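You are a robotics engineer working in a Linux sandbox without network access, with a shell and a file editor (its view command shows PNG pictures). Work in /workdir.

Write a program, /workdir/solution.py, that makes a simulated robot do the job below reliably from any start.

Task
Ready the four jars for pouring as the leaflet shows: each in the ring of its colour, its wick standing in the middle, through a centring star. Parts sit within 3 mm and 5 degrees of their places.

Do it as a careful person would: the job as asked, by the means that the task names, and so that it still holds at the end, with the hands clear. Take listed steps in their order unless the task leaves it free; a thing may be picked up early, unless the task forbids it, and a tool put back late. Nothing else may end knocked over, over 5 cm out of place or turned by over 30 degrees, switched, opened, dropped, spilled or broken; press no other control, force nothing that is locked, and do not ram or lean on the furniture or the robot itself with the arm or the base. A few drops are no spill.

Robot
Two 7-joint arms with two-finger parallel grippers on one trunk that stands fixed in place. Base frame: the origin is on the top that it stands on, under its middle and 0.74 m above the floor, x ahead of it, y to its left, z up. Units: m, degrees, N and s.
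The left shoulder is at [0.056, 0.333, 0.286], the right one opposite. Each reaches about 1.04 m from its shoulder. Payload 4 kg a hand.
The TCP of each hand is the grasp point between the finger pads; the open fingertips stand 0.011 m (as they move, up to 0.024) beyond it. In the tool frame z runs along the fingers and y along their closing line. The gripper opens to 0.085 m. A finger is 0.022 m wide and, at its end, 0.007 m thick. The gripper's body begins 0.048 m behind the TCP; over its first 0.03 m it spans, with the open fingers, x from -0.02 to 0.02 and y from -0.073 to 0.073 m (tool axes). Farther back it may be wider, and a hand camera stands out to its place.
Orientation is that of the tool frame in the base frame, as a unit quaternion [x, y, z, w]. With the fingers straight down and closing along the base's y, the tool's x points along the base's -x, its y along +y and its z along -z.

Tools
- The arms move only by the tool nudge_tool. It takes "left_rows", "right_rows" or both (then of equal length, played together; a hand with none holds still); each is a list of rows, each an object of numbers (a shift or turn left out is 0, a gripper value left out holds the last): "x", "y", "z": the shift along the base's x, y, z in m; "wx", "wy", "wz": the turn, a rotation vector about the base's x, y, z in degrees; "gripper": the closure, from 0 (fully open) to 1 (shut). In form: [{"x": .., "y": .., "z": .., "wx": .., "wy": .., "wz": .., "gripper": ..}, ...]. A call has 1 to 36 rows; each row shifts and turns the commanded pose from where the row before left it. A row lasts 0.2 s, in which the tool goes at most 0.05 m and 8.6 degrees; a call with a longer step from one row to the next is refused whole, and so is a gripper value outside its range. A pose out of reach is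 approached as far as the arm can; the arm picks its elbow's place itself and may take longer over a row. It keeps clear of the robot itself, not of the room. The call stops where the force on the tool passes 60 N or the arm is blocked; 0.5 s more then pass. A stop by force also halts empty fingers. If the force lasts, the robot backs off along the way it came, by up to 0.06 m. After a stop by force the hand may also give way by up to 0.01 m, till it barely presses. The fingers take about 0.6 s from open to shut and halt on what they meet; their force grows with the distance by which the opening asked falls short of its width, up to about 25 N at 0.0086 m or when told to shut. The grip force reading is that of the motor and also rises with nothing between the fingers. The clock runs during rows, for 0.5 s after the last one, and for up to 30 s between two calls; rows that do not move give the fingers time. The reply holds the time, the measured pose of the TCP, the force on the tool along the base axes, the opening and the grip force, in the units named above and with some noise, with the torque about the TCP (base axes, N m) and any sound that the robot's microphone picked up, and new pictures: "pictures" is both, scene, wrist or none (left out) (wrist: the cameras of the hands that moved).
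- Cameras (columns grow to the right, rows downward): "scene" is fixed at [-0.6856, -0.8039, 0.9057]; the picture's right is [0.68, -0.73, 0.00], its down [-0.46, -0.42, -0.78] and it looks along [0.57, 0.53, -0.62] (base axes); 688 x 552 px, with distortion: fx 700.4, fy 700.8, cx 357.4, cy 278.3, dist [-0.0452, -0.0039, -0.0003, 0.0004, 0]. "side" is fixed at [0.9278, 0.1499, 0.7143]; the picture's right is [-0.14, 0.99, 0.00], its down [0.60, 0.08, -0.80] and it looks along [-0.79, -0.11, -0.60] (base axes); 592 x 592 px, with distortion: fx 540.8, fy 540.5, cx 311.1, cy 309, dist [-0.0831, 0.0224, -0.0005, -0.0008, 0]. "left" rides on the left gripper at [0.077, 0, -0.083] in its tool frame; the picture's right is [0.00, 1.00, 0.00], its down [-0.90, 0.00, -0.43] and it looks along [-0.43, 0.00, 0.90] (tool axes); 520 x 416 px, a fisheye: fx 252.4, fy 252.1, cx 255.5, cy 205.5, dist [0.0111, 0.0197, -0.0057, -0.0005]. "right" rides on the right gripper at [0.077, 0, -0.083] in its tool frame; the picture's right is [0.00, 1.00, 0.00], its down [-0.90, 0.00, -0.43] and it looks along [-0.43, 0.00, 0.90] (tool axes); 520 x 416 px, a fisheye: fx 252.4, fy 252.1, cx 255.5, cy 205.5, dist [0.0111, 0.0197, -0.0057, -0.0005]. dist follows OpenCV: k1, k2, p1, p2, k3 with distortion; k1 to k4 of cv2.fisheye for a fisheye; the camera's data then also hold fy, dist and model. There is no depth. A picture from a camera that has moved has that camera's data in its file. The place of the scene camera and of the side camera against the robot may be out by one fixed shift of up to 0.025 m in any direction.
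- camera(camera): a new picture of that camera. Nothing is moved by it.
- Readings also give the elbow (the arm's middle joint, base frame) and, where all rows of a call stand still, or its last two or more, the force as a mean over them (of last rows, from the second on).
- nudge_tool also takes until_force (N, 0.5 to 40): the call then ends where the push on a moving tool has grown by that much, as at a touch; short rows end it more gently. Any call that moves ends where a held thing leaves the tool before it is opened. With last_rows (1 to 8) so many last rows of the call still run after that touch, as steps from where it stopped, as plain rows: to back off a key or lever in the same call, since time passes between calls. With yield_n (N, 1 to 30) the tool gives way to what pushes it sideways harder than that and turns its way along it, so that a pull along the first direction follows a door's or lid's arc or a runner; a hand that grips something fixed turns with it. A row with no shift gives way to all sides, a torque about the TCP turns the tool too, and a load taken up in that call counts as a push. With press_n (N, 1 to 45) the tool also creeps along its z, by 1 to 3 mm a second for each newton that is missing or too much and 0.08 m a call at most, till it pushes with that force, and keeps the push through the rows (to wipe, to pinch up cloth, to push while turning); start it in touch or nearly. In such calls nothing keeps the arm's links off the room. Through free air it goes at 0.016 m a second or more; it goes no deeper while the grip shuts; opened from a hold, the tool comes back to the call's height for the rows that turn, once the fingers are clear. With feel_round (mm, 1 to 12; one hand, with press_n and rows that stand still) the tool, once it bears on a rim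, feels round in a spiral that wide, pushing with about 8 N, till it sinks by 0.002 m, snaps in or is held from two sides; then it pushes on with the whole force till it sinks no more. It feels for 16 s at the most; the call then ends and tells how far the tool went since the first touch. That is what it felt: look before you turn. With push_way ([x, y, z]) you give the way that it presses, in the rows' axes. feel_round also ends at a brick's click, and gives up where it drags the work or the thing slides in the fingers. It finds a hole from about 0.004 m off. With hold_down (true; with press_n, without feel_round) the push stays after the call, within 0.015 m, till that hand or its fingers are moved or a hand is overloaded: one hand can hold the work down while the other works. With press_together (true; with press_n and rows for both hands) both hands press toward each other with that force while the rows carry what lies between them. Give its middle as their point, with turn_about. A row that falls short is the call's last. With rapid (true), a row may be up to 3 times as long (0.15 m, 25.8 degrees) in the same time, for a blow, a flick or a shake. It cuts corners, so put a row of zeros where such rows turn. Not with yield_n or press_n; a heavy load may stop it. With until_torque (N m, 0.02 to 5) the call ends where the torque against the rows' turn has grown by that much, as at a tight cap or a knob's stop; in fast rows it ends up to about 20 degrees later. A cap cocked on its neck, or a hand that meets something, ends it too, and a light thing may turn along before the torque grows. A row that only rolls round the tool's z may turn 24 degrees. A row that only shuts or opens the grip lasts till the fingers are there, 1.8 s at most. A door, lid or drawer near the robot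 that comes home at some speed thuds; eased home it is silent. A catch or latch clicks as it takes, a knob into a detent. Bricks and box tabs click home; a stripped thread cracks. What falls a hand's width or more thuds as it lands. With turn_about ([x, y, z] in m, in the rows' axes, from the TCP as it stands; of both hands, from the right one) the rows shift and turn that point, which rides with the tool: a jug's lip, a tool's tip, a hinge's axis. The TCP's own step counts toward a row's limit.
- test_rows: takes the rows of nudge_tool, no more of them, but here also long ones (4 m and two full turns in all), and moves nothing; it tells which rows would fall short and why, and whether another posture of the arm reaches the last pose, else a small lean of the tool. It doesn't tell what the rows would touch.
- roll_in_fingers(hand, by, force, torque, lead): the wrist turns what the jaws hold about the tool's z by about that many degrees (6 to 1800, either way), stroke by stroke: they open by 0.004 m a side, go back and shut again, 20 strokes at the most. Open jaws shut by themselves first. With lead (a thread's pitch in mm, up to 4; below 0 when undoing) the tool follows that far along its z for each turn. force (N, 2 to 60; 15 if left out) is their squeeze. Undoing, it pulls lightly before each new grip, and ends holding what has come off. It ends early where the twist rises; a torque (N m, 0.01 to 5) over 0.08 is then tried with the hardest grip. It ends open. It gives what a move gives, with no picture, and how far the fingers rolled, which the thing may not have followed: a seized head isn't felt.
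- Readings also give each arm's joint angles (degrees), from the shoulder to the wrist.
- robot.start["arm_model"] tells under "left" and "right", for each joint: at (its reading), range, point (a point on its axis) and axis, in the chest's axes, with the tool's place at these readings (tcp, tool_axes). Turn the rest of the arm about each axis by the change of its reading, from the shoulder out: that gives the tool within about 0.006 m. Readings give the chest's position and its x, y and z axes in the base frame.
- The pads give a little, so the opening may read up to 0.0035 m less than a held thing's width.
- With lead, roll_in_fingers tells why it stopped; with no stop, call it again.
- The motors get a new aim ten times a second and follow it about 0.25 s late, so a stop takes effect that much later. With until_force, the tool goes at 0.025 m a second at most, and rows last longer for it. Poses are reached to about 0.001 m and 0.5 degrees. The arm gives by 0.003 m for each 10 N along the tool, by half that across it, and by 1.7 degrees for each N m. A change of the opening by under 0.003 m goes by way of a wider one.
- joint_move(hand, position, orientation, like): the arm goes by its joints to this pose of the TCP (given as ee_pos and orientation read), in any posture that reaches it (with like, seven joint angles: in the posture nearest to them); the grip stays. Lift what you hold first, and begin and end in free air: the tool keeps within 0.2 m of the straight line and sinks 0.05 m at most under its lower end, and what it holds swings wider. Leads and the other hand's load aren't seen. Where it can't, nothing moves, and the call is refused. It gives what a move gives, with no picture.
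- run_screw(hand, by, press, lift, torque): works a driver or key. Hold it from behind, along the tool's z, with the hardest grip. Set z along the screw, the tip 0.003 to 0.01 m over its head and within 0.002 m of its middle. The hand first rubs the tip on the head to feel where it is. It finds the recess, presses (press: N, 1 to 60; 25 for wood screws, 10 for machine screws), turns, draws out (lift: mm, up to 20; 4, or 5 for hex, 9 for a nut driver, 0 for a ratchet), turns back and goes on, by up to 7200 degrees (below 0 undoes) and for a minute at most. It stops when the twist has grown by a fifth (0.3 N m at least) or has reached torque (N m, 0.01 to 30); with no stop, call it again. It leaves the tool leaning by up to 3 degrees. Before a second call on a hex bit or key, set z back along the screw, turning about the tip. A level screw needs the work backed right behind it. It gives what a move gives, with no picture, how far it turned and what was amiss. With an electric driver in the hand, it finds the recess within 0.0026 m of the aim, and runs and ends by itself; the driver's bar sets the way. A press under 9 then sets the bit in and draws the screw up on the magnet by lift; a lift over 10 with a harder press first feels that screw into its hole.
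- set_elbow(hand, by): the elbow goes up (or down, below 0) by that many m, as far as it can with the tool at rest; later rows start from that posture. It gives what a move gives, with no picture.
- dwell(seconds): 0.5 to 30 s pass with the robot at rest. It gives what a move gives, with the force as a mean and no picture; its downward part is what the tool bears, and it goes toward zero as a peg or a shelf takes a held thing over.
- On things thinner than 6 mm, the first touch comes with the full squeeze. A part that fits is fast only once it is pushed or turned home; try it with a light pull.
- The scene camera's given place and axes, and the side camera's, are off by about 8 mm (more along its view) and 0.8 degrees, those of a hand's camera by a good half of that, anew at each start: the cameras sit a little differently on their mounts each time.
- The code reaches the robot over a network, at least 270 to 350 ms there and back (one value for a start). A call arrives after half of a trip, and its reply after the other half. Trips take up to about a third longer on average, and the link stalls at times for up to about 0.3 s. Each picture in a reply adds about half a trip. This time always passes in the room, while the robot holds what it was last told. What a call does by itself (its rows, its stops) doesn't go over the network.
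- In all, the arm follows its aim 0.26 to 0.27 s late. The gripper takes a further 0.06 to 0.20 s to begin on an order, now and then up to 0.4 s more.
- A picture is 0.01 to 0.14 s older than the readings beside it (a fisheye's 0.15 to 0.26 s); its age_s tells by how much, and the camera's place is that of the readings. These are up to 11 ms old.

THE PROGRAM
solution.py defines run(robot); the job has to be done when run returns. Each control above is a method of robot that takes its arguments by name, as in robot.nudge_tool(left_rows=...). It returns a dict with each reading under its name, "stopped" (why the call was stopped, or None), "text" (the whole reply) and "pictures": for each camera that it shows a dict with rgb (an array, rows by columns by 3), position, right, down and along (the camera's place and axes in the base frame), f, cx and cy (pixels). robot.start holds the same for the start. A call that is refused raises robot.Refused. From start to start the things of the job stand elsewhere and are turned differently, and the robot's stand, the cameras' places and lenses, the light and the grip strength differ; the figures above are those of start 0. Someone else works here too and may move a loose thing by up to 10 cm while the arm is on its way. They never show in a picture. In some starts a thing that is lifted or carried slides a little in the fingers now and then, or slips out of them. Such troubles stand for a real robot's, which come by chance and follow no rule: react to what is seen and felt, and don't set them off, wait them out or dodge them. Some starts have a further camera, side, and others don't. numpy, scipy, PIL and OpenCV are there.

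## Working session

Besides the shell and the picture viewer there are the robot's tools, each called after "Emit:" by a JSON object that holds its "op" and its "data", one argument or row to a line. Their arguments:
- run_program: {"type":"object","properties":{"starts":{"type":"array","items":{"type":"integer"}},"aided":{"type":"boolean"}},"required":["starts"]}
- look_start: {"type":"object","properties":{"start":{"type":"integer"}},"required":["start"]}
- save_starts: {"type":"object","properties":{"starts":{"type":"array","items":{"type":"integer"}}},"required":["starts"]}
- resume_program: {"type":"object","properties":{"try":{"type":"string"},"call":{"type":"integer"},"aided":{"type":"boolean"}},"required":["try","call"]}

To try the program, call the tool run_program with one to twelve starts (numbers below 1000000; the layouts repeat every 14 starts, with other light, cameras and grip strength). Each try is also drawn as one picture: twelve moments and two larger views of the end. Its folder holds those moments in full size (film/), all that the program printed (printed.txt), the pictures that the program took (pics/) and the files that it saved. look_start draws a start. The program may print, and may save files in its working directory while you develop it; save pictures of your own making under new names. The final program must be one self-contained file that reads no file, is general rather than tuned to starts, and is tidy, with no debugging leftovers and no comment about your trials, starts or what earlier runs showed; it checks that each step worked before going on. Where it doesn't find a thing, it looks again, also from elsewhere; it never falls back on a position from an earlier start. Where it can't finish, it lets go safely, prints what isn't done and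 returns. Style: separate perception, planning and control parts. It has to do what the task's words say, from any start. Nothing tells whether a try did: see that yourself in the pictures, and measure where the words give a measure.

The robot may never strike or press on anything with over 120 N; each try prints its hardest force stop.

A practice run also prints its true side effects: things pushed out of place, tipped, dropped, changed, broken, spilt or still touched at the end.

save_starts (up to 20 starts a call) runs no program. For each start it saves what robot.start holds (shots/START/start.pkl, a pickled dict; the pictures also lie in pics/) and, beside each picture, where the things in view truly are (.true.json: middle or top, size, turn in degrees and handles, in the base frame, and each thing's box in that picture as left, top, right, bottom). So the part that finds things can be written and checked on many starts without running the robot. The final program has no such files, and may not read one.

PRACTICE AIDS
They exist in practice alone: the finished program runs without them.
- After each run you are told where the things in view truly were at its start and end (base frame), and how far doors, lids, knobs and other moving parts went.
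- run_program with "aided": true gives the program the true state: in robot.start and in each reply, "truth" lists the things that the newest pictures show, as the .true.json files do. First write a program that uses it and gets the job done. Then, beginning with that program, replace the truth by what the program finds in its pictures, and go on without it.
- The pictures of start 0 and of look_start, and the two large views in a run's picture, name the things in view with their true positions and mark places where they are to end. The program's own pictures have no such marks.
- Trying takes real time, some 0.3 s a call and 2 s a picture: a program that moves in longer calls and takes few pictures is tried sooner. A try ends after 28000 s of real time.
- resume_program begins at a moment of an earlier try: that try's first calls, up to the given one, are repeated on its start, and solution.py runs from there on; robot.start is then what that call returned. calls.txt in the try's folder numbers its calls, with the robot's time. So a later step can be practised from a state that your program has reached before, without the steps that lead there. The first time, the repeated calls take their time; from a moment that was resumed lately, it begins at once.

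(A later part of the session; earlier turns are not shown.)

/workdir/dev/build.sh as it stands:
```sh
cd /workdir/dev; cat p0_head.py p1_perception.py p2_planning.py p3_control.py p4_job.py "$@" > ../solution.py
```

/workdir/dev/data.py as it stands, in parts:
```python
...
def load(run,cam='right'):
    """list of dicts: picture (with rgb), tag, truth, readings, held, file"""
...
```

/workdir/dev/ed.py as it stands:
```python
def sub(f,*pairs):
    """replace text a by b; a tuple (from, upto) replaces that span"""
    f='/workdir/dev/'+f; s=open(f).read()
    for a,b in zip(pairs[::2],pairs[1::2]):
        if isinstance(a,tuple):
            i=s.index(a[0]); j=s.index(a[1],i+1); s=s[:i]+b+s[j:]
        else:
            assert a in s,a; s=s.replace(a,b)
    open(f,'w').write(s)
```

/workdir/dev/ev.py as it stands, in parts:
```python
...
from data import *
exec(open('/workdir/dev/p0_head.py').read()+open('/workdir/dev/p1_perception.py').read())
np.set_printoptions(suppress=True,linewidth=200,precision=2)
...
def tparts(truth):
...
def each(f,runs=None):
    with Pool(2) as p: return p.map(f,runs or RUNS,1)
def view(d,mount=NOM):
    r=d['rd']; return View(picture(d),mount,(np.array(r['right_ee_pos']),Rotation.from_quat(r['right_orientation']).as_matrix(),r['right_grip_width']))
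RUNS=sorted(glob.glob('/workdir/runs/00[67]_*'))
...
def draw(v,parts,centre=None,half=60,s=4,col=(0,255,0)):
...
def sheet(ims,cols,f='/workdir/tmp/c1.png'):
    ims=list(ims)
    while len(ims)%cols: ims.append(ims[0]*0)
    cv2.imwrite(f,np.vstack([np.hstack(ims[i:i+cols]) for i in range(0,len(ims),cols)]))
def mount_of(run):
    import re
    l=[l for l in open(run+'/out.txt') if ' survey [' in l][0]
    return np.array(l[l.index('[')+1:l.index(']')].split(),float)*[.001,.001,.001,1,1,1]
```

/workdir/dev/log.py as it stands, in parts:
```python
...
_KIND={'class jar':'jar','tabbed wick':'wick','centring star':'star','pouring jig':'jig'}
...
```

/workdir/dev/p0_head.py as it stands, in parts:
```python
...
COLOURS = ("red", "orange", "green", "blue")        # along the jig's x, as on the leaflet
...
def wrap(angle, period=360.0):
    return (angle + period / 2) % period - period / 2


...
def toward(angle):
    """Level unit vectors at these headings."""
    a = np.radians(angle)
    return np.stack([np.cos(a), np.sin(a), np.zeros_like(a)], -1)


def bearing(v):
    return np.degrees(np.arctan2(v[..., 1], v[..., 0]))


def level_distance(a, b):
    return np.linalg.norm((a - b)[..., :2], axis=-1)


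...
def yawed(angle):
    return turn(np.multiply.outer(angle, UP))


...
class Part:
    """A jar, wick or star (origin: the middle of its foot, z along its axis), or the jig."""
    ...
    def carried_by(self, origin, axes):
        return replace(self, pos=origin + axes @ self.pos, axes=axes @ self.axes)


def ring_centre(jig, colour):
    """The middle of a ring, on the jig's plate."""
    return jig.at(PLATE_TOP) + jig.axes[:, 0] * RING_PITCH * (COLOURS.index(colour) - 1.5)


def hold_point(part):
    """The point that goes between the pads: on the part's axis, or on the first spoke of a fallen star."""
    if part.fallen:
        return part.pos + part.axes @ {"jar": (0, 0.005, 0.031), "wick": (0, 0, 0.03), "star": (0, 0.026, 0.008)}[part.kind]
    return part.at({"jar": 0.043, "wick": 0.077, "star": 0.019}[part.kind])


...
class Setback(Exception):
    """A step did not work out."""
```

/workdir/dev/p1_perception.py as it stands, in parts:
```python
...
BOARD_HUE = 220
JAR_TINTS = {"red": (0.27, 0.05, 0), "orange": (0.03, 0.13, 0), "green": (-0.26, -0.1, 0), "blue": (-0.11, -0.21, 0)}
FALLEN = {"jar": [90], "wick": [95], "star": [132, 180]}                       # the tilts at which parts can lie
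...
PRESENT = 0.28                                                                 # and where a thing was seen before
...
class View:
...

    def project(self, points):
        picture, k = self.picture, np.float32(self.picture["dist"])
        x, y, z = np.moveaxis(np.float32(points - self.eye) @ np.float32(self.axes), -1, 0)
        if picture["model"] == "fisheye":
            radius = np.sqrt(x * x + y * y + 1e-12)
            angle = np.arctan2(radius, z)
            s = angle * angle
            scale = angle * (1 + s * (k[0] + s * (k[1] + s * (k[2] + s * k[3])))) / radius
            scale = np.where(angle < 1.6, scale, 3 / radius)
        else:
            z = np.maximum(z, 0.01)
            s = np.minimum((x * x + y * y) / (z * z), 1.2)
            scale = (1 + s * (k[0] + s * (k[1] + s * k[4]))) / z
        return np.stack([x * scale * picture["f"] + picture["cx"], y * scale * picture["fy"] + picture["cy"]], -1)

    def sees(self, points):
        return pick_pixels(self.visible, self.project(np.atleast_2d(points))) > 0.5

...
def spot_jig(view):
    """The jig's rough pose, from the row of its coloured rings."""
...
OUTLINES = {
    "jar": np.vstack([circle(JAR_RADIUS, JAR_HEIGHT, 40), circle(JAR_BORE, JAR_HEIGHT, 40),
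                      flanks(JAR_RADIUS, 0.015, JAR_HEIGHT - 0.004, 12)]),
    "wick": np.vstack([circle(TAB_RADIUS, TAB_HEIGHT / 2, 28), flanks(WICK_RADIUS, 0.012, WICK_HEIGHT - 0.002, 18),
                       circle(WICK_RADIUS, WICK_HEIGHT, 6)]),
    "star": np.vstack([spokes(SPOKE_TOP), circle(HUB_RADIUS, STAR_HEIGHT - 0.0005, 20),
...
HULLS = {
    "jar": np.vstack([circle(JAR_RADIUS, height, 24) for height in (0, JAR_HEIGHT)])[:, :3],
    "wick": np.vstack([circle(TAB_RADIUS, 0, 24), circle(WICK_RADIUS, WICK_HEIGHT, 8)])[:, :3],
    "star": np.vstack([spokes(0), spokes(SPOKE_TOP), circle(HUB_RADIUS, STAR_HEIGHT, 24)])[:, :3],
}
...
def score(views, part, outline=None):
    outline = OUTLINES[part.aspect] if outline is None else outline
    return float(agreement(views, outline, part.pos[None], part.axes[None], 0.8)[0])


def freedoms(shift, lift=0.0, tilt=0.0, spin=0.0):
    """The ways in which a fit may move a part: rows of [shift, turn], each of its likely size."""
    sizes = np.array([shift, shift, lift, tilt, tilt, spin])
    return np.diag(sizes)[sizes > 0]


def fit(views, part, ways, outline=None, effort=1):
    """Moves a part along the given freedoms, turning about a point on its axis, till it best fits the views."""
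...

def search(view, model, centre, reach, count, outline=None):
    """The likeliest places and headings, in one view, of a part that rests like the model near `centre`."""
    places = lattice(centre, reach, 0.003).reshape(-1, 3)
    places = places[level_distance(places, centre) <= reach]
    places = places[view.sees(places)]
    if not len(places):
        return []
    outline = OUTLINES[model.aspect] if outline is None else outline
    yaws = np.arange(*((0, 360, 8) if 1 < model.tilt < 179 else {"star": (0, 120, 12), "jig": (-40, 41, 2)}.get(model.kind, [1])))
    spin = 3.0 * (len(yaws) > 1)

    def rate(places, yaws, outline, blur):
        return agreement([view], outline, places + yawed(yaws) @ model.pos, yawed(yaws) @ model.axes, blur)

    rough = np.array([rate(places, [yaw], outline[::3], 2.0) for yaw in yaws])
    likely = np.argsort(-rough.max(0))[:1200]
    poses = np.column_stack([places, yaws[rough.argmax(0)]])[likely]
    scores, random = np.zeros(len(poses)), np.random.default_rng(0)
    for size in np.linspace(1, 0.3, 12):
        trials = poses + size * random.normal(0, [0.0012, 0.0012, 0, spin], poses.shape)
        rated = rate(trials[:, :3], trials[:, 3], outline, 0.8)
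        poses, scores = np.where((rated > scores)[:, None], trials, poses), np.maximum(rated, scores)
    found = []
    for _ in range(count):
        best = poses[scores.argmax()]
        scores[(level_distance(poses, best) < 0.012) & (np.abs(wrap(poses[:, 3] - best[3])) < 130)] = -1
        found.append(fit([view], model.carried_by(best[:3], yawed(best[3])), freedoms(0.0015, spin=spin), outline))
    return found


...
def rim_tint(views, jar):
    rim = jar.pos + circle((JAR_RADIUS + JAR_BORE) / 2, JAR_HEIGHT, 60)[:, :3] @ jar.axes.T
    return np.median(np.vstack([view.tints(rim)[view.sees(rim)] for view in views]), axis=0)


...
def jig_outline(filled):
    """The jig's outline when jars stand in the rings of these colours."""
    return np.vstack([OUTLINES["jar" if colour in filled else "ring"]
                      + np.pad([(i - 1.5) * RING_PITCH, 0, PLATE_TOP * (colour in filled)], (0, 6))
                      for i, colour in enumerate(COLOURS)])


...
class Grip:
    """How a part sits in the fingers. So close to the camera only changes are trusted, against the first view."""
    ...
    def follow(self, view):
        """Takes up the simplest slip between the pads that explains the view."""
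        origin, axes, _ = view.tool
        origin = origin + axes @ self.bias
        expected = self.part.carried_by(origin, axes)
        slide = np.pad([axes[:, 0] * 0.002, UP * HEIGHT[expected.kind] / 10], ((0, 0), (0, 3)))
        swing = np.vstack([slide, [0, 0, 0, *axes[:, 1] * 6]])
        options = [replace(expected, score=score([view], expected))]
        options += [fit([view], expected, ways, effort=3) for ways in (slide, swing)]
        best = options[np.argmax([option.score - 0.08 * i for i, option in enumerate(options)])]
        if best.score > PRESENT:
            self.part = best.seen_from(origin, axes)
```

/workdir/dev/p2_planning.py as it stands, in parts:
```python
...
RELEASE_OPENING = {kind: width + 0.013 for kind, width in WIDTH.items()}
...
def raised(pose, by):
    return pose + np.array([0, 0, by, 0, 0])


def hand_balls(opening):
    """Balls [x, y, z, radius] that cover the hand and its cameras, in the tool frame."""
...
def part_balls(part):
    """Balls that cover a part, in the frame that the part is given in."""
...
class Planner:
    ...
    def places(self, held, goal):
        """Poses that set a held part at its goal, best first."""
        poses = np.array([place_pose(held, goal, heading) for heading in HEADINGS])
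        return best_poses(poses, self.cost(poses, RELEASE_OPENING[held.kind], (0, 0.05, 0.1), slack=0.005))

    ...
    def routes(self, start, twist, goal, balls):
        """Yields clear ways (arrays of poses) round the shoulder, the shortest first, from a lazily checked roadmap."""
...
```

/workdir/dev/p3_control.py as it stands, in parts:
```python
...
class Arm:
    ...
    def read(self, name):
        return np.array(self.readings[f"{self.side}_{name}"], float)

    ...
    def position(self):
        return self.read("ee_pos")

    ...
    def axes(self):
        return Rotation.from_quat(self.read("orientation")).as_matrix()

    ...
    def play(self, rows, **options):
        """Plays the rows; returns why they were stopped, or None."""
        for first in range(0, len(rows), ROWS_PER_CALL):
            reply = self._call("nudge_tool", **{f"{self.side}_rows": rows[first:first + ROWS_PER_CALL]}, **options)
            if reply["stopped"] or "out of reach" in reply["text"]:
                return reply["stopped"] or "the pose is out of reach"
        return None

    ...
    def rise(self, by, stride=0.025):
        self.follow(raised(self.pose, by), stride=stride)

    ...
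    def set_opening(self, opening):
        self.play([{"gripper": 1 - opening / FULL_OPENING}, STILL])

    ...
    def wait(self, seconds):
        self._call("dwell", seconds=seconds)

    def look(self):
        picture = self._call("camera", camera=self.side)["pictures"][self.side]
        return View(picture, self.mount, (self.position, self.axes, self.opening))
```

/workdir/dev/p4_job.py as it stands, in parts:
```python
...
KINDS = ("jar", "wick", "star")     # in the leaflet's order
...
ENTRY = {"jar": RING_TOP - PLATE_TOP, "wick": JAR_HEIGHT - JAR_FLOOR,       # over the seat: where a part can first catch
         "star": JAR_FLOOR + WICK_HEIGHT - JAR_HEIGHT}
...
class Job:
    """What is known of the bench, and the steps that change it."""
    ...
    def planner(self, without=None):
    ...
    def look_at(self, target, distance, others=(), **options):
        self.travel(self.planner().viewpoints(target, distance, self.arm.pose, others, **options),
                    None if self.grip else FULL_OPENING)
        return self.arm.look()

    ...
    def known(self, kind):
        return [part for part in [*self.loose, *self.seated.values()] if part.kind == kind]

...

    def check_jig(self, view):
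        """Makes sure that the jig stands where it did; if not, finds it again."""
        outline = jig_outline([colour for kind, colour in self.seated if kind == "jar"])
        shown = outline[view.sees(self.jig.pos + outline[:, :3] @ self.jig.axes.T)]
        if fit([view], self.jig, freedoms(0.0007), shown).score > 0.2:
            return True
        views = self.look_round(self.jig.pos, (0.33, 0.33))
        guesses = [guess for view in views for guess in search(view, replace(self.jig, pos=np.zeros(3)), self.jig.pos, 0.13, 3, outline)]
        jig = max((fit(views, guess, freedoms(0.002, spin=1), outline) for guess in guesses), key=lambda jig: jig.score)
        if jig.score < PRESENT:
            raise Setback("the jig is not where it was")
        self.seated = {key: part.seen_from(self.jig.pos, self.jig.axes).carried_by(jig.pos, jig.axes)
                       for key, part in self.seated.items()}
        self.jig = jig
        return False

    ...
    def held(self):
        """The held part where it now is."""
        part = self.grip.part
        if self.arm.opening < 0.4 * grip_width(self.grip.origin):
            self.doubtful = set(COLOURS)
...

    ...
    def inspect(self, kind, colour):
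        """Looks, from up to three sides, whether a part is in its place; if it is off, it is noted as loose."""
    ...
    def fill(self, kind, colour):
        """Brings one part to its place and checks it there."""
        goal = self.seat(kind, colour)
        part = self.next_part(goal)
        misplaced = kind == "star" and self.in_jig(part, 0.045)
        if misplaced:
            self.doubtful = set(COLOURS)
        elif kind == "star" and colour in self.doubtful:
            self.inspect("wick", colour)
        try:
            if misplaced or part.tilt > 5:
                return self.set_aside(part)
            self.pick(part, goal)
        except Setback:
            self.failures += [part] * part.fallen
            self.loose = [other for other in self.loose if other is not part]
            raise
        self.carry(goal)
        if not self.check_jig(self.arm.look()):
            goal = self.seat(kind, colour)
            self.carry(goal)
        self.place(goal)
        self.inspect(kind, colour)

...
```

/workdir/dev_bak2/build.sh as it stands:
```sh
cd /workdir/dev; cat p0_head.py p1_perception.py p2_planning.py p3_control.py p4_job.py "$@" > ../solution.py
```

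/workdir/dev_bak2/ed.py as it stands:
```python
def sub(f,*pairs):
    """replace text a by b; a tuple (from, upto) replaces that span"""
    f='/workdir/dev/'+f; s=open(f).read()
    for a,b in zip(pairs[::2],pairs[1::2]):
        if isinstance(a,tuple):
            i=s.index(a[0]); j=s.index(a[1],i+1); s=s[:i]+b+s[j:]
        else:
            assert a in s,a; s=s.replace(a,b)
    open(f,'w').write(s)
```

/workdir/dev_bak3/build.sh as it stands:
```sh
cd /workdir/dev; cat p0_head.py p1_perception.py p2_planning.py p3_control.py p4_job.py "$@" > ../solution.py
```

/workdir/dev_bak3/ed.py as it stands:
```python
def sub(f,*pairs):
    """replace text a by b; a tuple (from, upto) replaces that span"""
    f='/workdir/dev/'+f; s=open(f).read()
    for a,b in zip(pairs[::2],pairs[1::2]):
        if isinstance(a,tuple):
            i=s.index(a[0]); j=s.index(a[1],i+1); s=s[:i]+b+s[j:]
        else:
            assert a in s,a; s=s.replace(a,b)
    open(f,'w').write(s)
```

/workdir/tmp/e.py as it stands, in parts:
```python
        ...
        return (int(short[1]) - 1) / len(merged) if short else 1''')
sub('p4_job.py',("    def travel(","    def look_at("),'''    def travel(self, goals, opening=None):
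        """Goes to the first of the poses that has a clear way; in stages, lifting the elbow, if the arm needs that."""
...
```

```bash
cd /workdir && cat > tmp/h2.py <<'E'
exec(open('/workdir/dev/ev.py').read())
run='/workdir/runs/015_start109'; D=load(run); m=mount_of(run)
ims=[]
for d in D:
    if d['n'] in range(60,69):
        v=view(d,m); j=Part('jig',np.array([.053,-.1262,0]),yawed(39.5)); ims.append(draw(v,[j],s=1)); print(d['n'],fit([v],j,freedoms(.0007)).score,spot_jig(v))
run='/workdir/runs/015_start104'; D=load(run); m=mount_of(run)
for d in D:
    if d['n'] in range(299,311):
        v=view(d,m); o=v.tool[0]; s=min([p for p in tparts(d['truth']) if p.kind=='star'],key=lambda p:np.linalg.norm(p.pos-o)); print(d['n'],d['tag'],s.pos*1e3,round(s.yaw),round(wrap(s.yaw-bearing(v.tool[1][:,0]),120),1),s.ttilt,score([v],s))
        if d['n']>=304: ims.append(draw(v,[s],s=1))
sheet(ims,3)
E
python3 tmp/h2.py | grep -v "^ " | cut -c1-150
```

```text
62 0.15570464362036307 Part(kind='jig', pos=array([-0.51, -0.3 ,  0.  ]), axes=array([[-0.91, -0.41,  0.  ],
65 0.5500522136171639 Part(kind='jig', pos=array([ 0.06, -0.12,  0.  ]), axes=array([[ 0.78, -0.63,  0.  ],
68 0.6700701483996454 Part(kind='jig', pos=array([ 0.06, -0.12,  0.  ]), axes=array([[ 0.78, -0.63,  0.  ],
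299 pick [382.83  99.9    9.  ] 62 -13.8 0 0.5872953470658373
301 pick [382.83  99.9    9.  ] 62 -13.8 0 0.5722623394319305
304 pick [382.77 100.8    9.  ] 61 -15.3 0 0.40674952635209854
308  [ 81.83 -99.5  133.  ] 47 -24.3 1 0.11445820275483465
309 line_up [ 80.83 -99.5  133.  ] 47 -24.3 1 0.27535447930899504
```

View /workdir/tmp/c1.png

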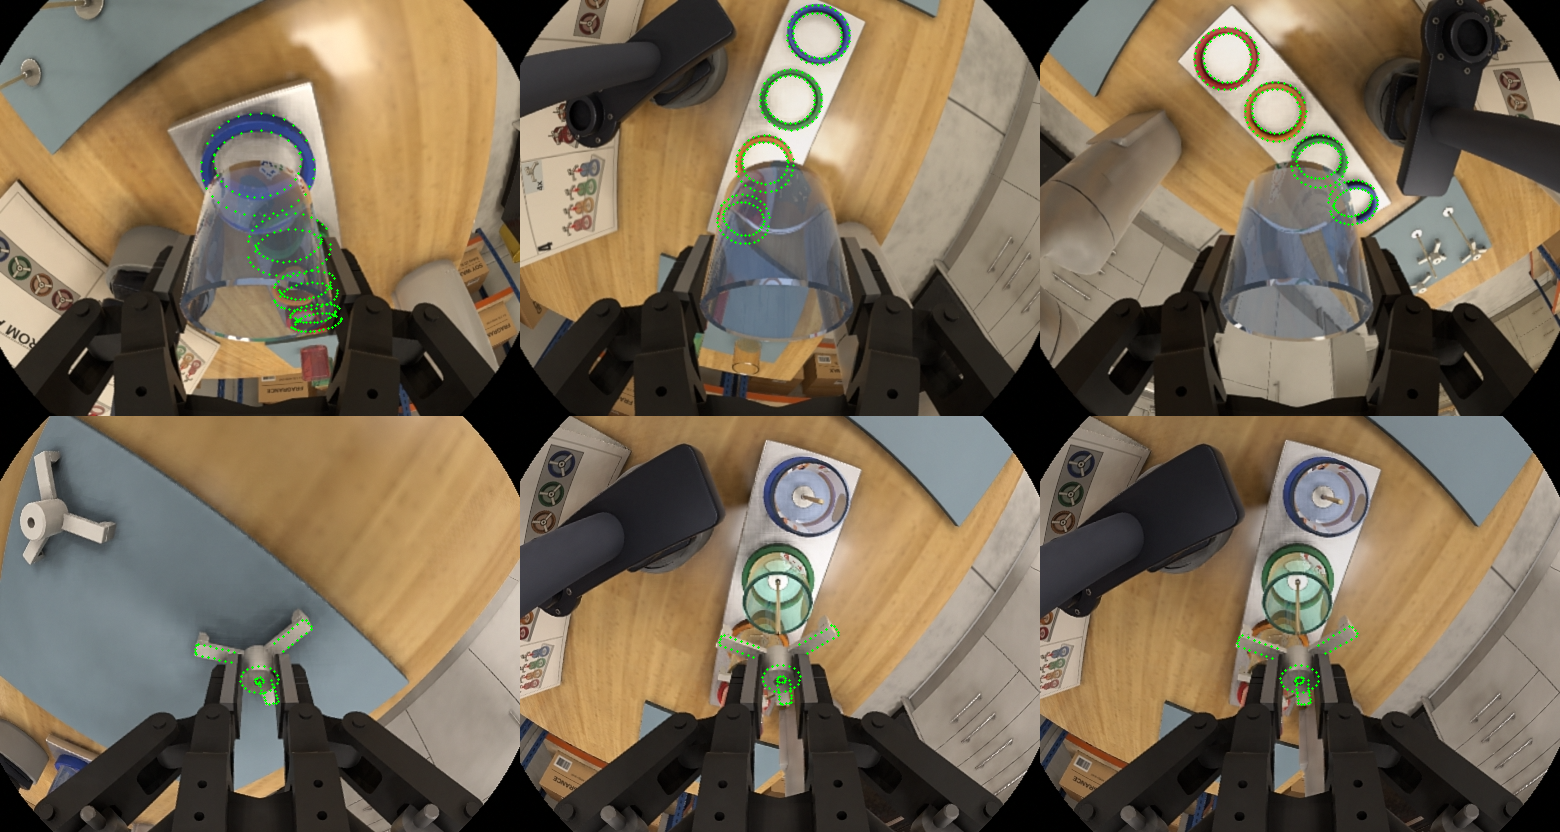

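```bash
cd /workdir/dev && python3 - <<'E'
from ed import sub
sub('p1_perception.py',
'''    def project(self, points):
''','''    def hide(self, part):
        """Leaves out the area that a part covers."""
        pixels = self.project(part.pos + HULLS[part.kind] @ part.axes.T).round().astype(np.int32)
        cv2.fillConvexPoly(self.visible, cv2.convexHull(pixels), 0)
        return self

    def project(self, points):
''',
'''def search(view, model, centre, reach, count, outline=None):''','''def search(view, model, centre, reach, count):''',
'''    outline = OUTLINES[model.aspect] if outline is None else outline
    yaws = np.arange(*((0, 360, 8) if 1 < model.tilt < 179 else {"star": (0, 120, 12), "jig": (-40, 41, 2)}.get(model.kind, [1])))
''','''    outline = OUTLINES[model.aspect]
    yaws = np.arange(0, 360, 8) if 1 < model.tilt < 179 else np.arange(0, 120 if model.kind == "star" else 1, 12)
''',
"freedoms(0.0015, spin=spin), outline))","freedoms(0.0015, spin=spin)))",
'''        swing = np.vstack([slide, [0, 0, 0, *axes[:, 1] * 6]])
''','''        if expected.kind == "star":
            slide = np.vstack([slide, [0, 0, 0, *expected.axes[:, 2] * 7]])
        swing = np.vstack([slide, [0, 0, 0, *axes[:, 1] * 6]])
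''')
sub('p4_job.py',
('    def check_jig(self, view):','        self.seated = {key: part.seen_from'),
'''    def check_jig(self):
        """With a part in the hand, tells whether the jig stands where it did; if not, finds it again."""
        outline = jig_outline([colour for kind, colour in self.seated if kind == "jar"])

        def confirms(view):
            shown = outline[view.sees(self.jig.pos + outline[:, :3] @ self.jig.axes.T)]
            return len(shown) > 20 and fit([view], self.jig, freedoms(0.0007), shown).score > PRESENT

        if confirms(self.arm.look().hide(self.held())):
            return True
        views = []
        for _ in range(2):
            views.append(self.look_at(self.jig.pos, 0.33, views).hide(self.held()))
        if all(map(confirms, views)):
            return False
        guesses = [fit([view], spot_jig(view), freedoms(0.008, spin=3), outline) for view in views]
        jig = max((fit(views, guess, freedoms(0.002, spin=1), outline) for guess in [self.jig, *guesses]), key=lambda jig: jig.score)
        if jig.score < PRESENT:
            raise Setback("the jig is not where it was")
''',
"self.check_jig(self.arm.look())","self.check_jig()")
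E
cd .. && cat > tmp/h3.py <<'E'
exec(open('/workdir/dev/ev.py').read())
def one(run):
    D=load(run); m=mount_of(run); out=[]; G=None; fo=[]
    J=[p for d in D for p in tparts(d['truth']) if p.kind=='jig'][0]
    for i,d in enumerate(D):
        w=d['rd']['right_grip_width']; nxt=D[i+1]['tag'] if i+1<len(D) else ''
        if d['tag']=='pick' and nxt!='pick' or d['tag']=='line_up' or (d['tag'] in('','check_jig') and D[i-1]['tag']=='pick' and w<.06):
            k='jar' if w>.04 else 'star' if w>.01 else 'wick'; v=view(d,m); P=tparts(d['truth'])
            c=[p for p in P if p.kind==k]
            if not c: continue
            h=min(c,key=lambda p:np.linalg.norm(hold_point(p)-v.tool[0]))
            if np.linalg.norm(hold_point(h)-v.tool[0])>.04: continue
            if d['tag']=='pick':
                if k=='star': G=Grip(v,h)
            elif d['tag']=='line_up':
                if k=='star':
                    G.follow(v); q=G.part.carried_by(*v.tool[:2]); fo.append(f'{np.linalg.norm(q.pos-h.pos)*1e3:.1f}/{wrap(q.yaw-h.yaw,120):.1f}/{q.score:.2f}')
            else:
                filled=[c for c in COLOURS if k!='jar' or any(p.kind=='jar' and np.linalg.norm(p.pos-ring_centre(J,c))<.004 for e in D[:i] for p in tparts(e['truth']))]
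                o=jig_outline(filled); v.hide(h); sh=o[v.sees(J.pos+o[:,:3]@J.axes.T)]
                f=max(fit([v],replace(J,pos=J.pos+.03*toward(a)),freedoms(.0007),sh).score for a in (0.,120.,240.))
                out.append(f'{fit([v],J,freedoms(.0007),sh).score*100:.0f}/{f*100:.0f}')
    v=view(D[-1],m); s=spot_jig(v)
    return run[-3:]+' '+' '.join(out)+' | '+' '.join(fo)+f' | {level_distance(s.pos,J.pos):.3f}'
print(*each(one,sorted(glob.glob('/workdir/runs/015_*'))),sep='\n')
E
timeout 560 python3 tmp/h3.py
```

```text
100 86/22 57/2 68/2 70/5 59/4 58/3 64/6 75/6 54/11 53/6 58/9 65/3 | 0.4/0.5/0.55 1.1/0.5/0.48 0.9/-1.4/0.56 1.7/0.2/0.57 | 0.054
101 88/9 57/5 69/3 77/10 68/6 69/3 71/7 74/0 60/8 64/9 56/9 45/12 | 0.6/0.2/0.52 0.4/1.4/0.36 0.6/1.2/0.39 0.8/0.9/0.49 | 0.035
102 88/18 51/6 71/6 86/7 70/8 78/4 72/5 75/10 69/12 69/7 73/13 51/20 | 1.0/0.2/0.49 0.8/0.0/0.35 0.8/-0.1/0.46 0.7/0.6/0.56 | 0.225
103 73/5 85/20 73/5 88/20 74/7 76/7 77/6 73/8 70/11 69/7 77/10 50/11 | 1.1/-0.5/0.45 1.0/1.0/0.48 0.5/0.8/0.34 1.1/0.9/0.46 | 0.001
104 75/17 72/6 58/13 52/8 77/3 71/7 75/1 68/8 71/10 64/8 63/-1 75/11 62/17 | 1.5/0.9/0.46 0.9/-0.8/0.51 0.9/-0.5/0.53 0.8/-0.5/0.53 0.6/0.6/0.56 | 0.171
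105 73/7 68/13 88/3 90/24 68/4 64/8 69/6 65/11 64/5 61/5 53/11 49/4 | 0.8/-0.2/0.40 0.5/0.0/0.36 0.6/1.2/0.33 0.9/-0.8/0.38 | 0.000
106 72/1 74/18 71/8 85/22 66/4 68/9 64/11 66/10 61/9 66/8 65/8 50/8 | 1.2/-0.7/0.56 0.7/0.3/0.44 0.4/-0.3/0.45 1.4/-0.0/0.47 | 0.000
107 71/7 76/19 61/7 89/24 60/4 65/4 66/13 65/9 54/7 54/5 68/14 46/4 | 1.0/-1.2/0.47 0.3/-0.7/0.44 0.6/0.8/0.40 0.5/-0.3/0.43 | 0.004
108 79/5 90/6 91/8 89/18 66/11 76/12 74/13 74/8 70/9 62/7 63/12 51/8 | 1.1/-1.0/0.45 0.8/-0.5/0.45 0.2/0.8/0.49 0.4/-0.0/0.38 | 0.003
109 74/19 40/1 58/5 61/1 73/10 64/8 59/2 68/5 76/13 52/13 58/9 45/13 55/2 | 1.4/1.3/0.47 0.7/0.1/0.50 1.3/0.5/0.56 0.5/0.9/0.46 | 0.059
110 81/7 88/8 91/6 88/20 67/11 73/9 70/12 71/9 62/12 63/8 55/9 52/5 | 0.4/0.1/0.48 0.9/-0.8/0.38 0.7/0.2/0.45 1.0/1.5/0.40 | 0.003
111 91/14 64/20 64/3 68/7 67/3 68/6 69/6 67/7 66/12 58/8 52/10 44/8 | 0.5/-0.8/0.52 0.8/1.3/0.49 0.7/0.1/0.48 0.9/0.1/0.00 | 0.049
```

```bash
cd /workdir && sed -i 's/        if jig.score < PRESENT:/        if jig.score < FOUND["ring"]:/' dev/p4_job.py && cat > tmp/h4.py <<'E'
exec(open('/workdir/dev/ev.py').read())
def one(run):
    D=load(run); m=mount_of(run); S=[d for d in D if d['tag']=='survey']
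    out=[]
    for ds in (S[3:5],S[6:8]):
        J=[p for p in tparts(ds[0]['truth']) if p.kind=='jar']; vs=[view(d,m) for d in ds]
        if len(J)<4: J=[p for p in tparts(ds[1]['truth']) if p.kind=='jar']
        if len(J)==4 and level_distance(np.mean([j.pos for j in J],0),vs[0].eye)<.25:
            for j,c in zip(J,COLOURS):
                t=rim_tint(vs,j); mis=sorted((float(((t-JAR_TINTS[k])**2).sum()),k) for k in COLOURS)
                out.append(f'{c[0]}({t[0]:.2f},{t[1]:.2f}){mis[0][1][0]} {mis[0][0]*1e3:.0f}/{mis[1][0]*1e3:.0f} s{score(vs,j):.2f}')
    return run[-3:]+' '+' '.join(out)
print(*each(one,sorted(glob.glob('/workdir/runs/015_*'))),sep='\n')
E
timeout 560 python3 tmp/h4.py
```

```text
100 r(0.32,0.13)r 10/86 s0.58 o(0.09,0.21)o 11/59 s0.81 g(-0.24,-0.02)g 7/53 s0.70 b(-0.00,-0.07)b 32/40 s0.77
101 r(0.42,0.20)r 46/158 s0.75 o(0.15,0.29)o 40/69 s0.82 g(-0.14,0.04)g 35/37 s0.65 b(-0.00,-0.09)b 25/51 s0.86
102 r(0.43,0.17)r 39/160 s0.79 o(0.13,0.27)o 31/69 s0.88 g(-0.23,-0.01)g 9/53 s0.77 b(-0.01,-0.09)b 24/50 s0.81
103 r(0.44,0.21)r 54/175 s0.83 o(0.18,0.38)o 86/117 s0.86 g(-0.22,-0.00)g 11/55 s0.79 b(0.01,-0.08)b 31/44 s0.72
104 r(0.39,0.19)r 36/136 s0.84 o(0.13,0.30)o 39/79 s0.73 g(-0.24,-0.02)g 7/54 s0.78 b(-0.02,-0.14)b 13/58 s0.74
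105 r(0.42,0.22)r 54/164 s0.82 o(0.17,0.35)o 69/102 s0.87 g(-0.16,0.03)g 28/44 s0.71 b(0.02,-0.06)o 34/40 s0.78
106 r(0.42,0.19)r 44/157 s0.81 o(0.15,0.29)o 39/69 s0.82 g(-0.25,-0.02)g 7/58 s0.81 b(-0.01,-0.10)b 22/53 s0.70
107 r(0.39,0.17)r 30/135 s0.78 o(0.16,0.39)o 83/126 s0.83 g(-0.24,0.01)g 12/63 s0.78 b(-0.01,-0.11)b 20/59 s0.78
108 r(0.39,0.20)r 39/137 s0.79 o(0.18,0.34)o 68/95 s0.85 g(-0.22,-0.01)g 9/50 s0.75 b(0.08,-0.00)o 19/39 s0.74
109 r(0.46,0.22)r 66/195 s0.84 o(0.14,0.31)o 44/81 s0.83 g(-0.23,0.02)g 15/67 s0.83 b(-0.01,-0.10)b 21/55 s0.82
110 r(0.36,0.20)r 31/113 s0.67 o(0.20,0.37)o 85/106 s0.67 g(-0.07,0.03)o 21/52 s0.64 b(0.04,-0.05)o 31/48 s0.67
111 r(0.35,0.18)r 21/101 s0.78 o(0.11,0.21)o 13/52 s0.70 g(-0.24,-0.02)g 7/53 s0.78 b(-0.01,-0.08)b 27/45 s0.62
```

```bash
cd /workdir && python3 - <<'E'
import sys; sys.path.insert(0,'dev')
from ed import sub
sub('p1_perception.py',('JAR_TINTS = ','\nFALLEN'),'JAR_TINTS = {"red": (0.39, 0.18, 0), "orange": (0.15, 0.3, 0), "green": (-0.2, 0.0, 0), "blue": (0.01, -0.08, 0)}')
E
sed -i "s#glob.glob('/workdir/runs/015_\*')#glob.glob('/workdir/runs/01[04]_*')+glob.glob('/workdir/runs/011_start3[0356]')+glob.glob('/workdir/runs/015_start110')#" tmp/h4.py && timeout 560 python3 tmp/h4.py
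```

```text
rt0 r(0.43,0.14)r 4/108 s0.82 o(0.11,0.21)o 10/80 s0.86 g(-0.24,-0.01)g 2/68 s0.81 b(-0.03,-0.12)b 3/46 s0.84
t18 r(0.43,0.21)r 3/89 s0.83 o(0.14,0.30)o 0/78 s0.81 g(-0.22,0.00)g 1/61 s0.77 b(-0.02,-0.10)b 1/44 s0.80
t23 r(0.44,0.17)r 3/101 s0.83 o(0.17,0.34)o 2/75 s0.81 g(-0.19,0.01)g 0/49 s0.72 b(0.02,-0.07)b 0/54 s0.77
t27 r(0.43,0.20)r 2/88 s0.83 o(0.13,0.26)o 2/76 s0.73 g(-0.18,0.01)g 0/43 s0.79 b(-0.01,-0.08)b 0/43 s0.69
rt6 r(0.43,0.16)r 2/98 s0.78 o(0.13,0.30)o 1/82 s0.82 g(-0.28,-0.00)g 7/93 s0.77 b(-0.03,-0.12)b 4/43 s0.84
rt7 r(0.43,0.19)r 2/92 s0.79 o(0.17,0.36)o 3/80 s0.86 g(-0.18,0.02)g 1/46 s0.76 b(0.02,-0.08)b 0/57 s0.82
t30 r(0.37,0.13)r 3/77 s0.67 o(0.11,0.22)o 8/82 s0.87 g(-0.27,-0.05)g 8/81 s0.75 b(-0.04,-0.14)b 6/43 s0.86
t33 r(0.43,0.19)r 2/88 s0.86 o(0.19,0.37)o 6/77 s0.86 g(-0.22,0.01)g 0/58 s0.77 b(0.01,-0.06)b 0/48 s0.75
t35 r(0.44,0.20)r 3/97 s0.82 o(0.15,0.38)o 6/94 s0.81 g(-0.29,-0.01)g 7/92 s0.78 b(-0.02,-0.08)b 1/41 s0.66
t36 r(0.46,0.21)r 5/102 s0.82 o(0.17,0.35)o 3/79 s0.83 g(-0.18,0.06)g 4/54 s0.71 b(0.01,-0.06)b 0/49 s0.65
t44 r(0.40,0.13)r 3/89 s0.70 o(0.12,0.29)o 1/83 s0.89 g(-0.24,-0.02)g 2/65 s0.74 b(-0.04,-0.15)b 8/50 s0.86
t47 r(0.42,0.22)r 3/82 s0.86 o(0.17,0.41)o 12/98 s0.85 g(-0.28,-0.01)g 6/87 s0.83 b(-0.03,-0.12)b 3/43 s0.73
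t50 r(0.43,0.20)r 2/86 s0.81 o(0.16,0.32)o 0/70 s0.79 g(-0.23,-0.02)g 1/62 s0.78 b(0.00,-0.07)b 0/47 s0.75
t55 r(0.34,0.17)r 3/51 s0.72 o(0.11,0.22)o 9/79 s0.78 g(-0.25,-0.02)g 3/69 s0.79 b(-0.02,-0.10)b 1/42 s0.71
110 r(0.36,0.20)r 1/53 s0.67 o(0.20,0.37)o 7/72 s0.67 g(-0.07,0.03)g 17/18 s0.64 b(0.04,-0.05)b 2/58 s0.67
```

```bash
cd /workdir && python3 - <<'E'
import pickle
for r in ('010_start0','010_start23'):
    log=pickle.load(open(f'runs/{r}/log.pkl','rb')); print(log[0][2]['right_ee_pos'], log[0][2].get('chest position'))
E
cat > dev/x_slip.py <<'E'
# practice only: induced drops (one of each kind, somewhere on the ordinary carry route)
_carry=Job.carry; _N=Counter()
def _c(j,goal):
    import inspect
    a=j.arm; kind=goal.kind; f=j.robot.start['pictures']['right']['f']
    if inspect.stack()[1].function=='fill' and not any(abs(f-x)<.006 for x in _PLAIN):
        seed=int(f*1e3); _N[kind]+=1
        rnd=np.random.default_rng([seed,KINDS.index(kind)])
        if _N[kind]==rnd.choice([1,2,3,4]):
            pl=j.planner()
            g=raised(pl.places(j.grip.part,goal)[0],ENTRY[kind]+.025)
            way=next(pl.routes(a.pose,a.twist,g,np.vstack([hand_balls(a.opening),part_balls(j.grip.part)])))
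            rows=a.rows(way,.03); rows=rows[:int(rnd.uniform(.05,1)*len(rows))+3]; rows[-3]['gripper']=1-RELEASE_OPENING[kind]/.085
            a.play(rows)
            if a.position[2]<.11: a.rise(.05)
            a.set_opening(0); a.wait(1); a.look()
            print('DROP',kind,a.position.round(3),[(t['centre'],t['tilt']) for t in _R.truth if _KIND.get(t['name'])==kind and not any(np.linalg.norm(np.array(t['centre'])-p.middle)<.012 for p in j.known(kind))])
            j.doubtful=set(COLOURS)
            raise Setback('induced')
    return _carry(j,goal)
Job.carry=_c
E
python3 - <<'E'
import pickle
F=[]
for r in ('010_start0','010_start23'):
    log=pickle.load(open(f'/workdir/runs/{r}/log.pkl','rb')); F.append([l[2]['pictures']['right']['f'] for l in log if 'right' in l[2]['pictures']][0])
print(F); open('/workdir/dev/x_slip.py','a').write(f'_PLAIN={F}\n')
E
sh dev/build.sh log.py x_slip.py && python3 -c "import solution"
```

```text
[0.3742, -0.0386, 0.3026] [0.0002, 0.0001, 0.2859]
[0.3731, 0.0492, 0.3138] [0.0001, 0.0001, 0.2858]
[252.4, 252.4]
```

```bash
cd /workdir && python3 - <<'E'
s=open('dev/x_slip.py').read()
s=s.replace("f=j.robot.start['pictures']['right']['f']","f=np.array(j.robot.start['right_ee_pos'])").replace("abs(f-x)<.006","np.linalg.norm(f-x)<.001").replace("seed=int(f*1e3)","seed=int(np.abs(f)@[1e4,1e5,1e6])")
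s=s[:s.index('_PLAIN=')]+"_PLAIN=[[0.3742, -0.0386, 0.3026],[0.3731, 0.0492, 0.3138]]\n"
open('dev/x_slip.py','w').write(s)
E
sh dev/build.sh log.py x_slip.py && python3 -c "import solution" && python3 - <<'E'
import pickle,glob
for r in sorted(glob.glob('/workdir/runs/015_*'))[6:9]:
    print(r[-3:],pickle.load(open(r+'/log.pkl','rb'))[0][2]['right_ee_pos'])
E
```

```text
106 [0.3762, 0.003, 0.3051]
107 [0.3725, 0.0539, 0.3395]
108 [0.3727, 0.0529, 0.3346]
```

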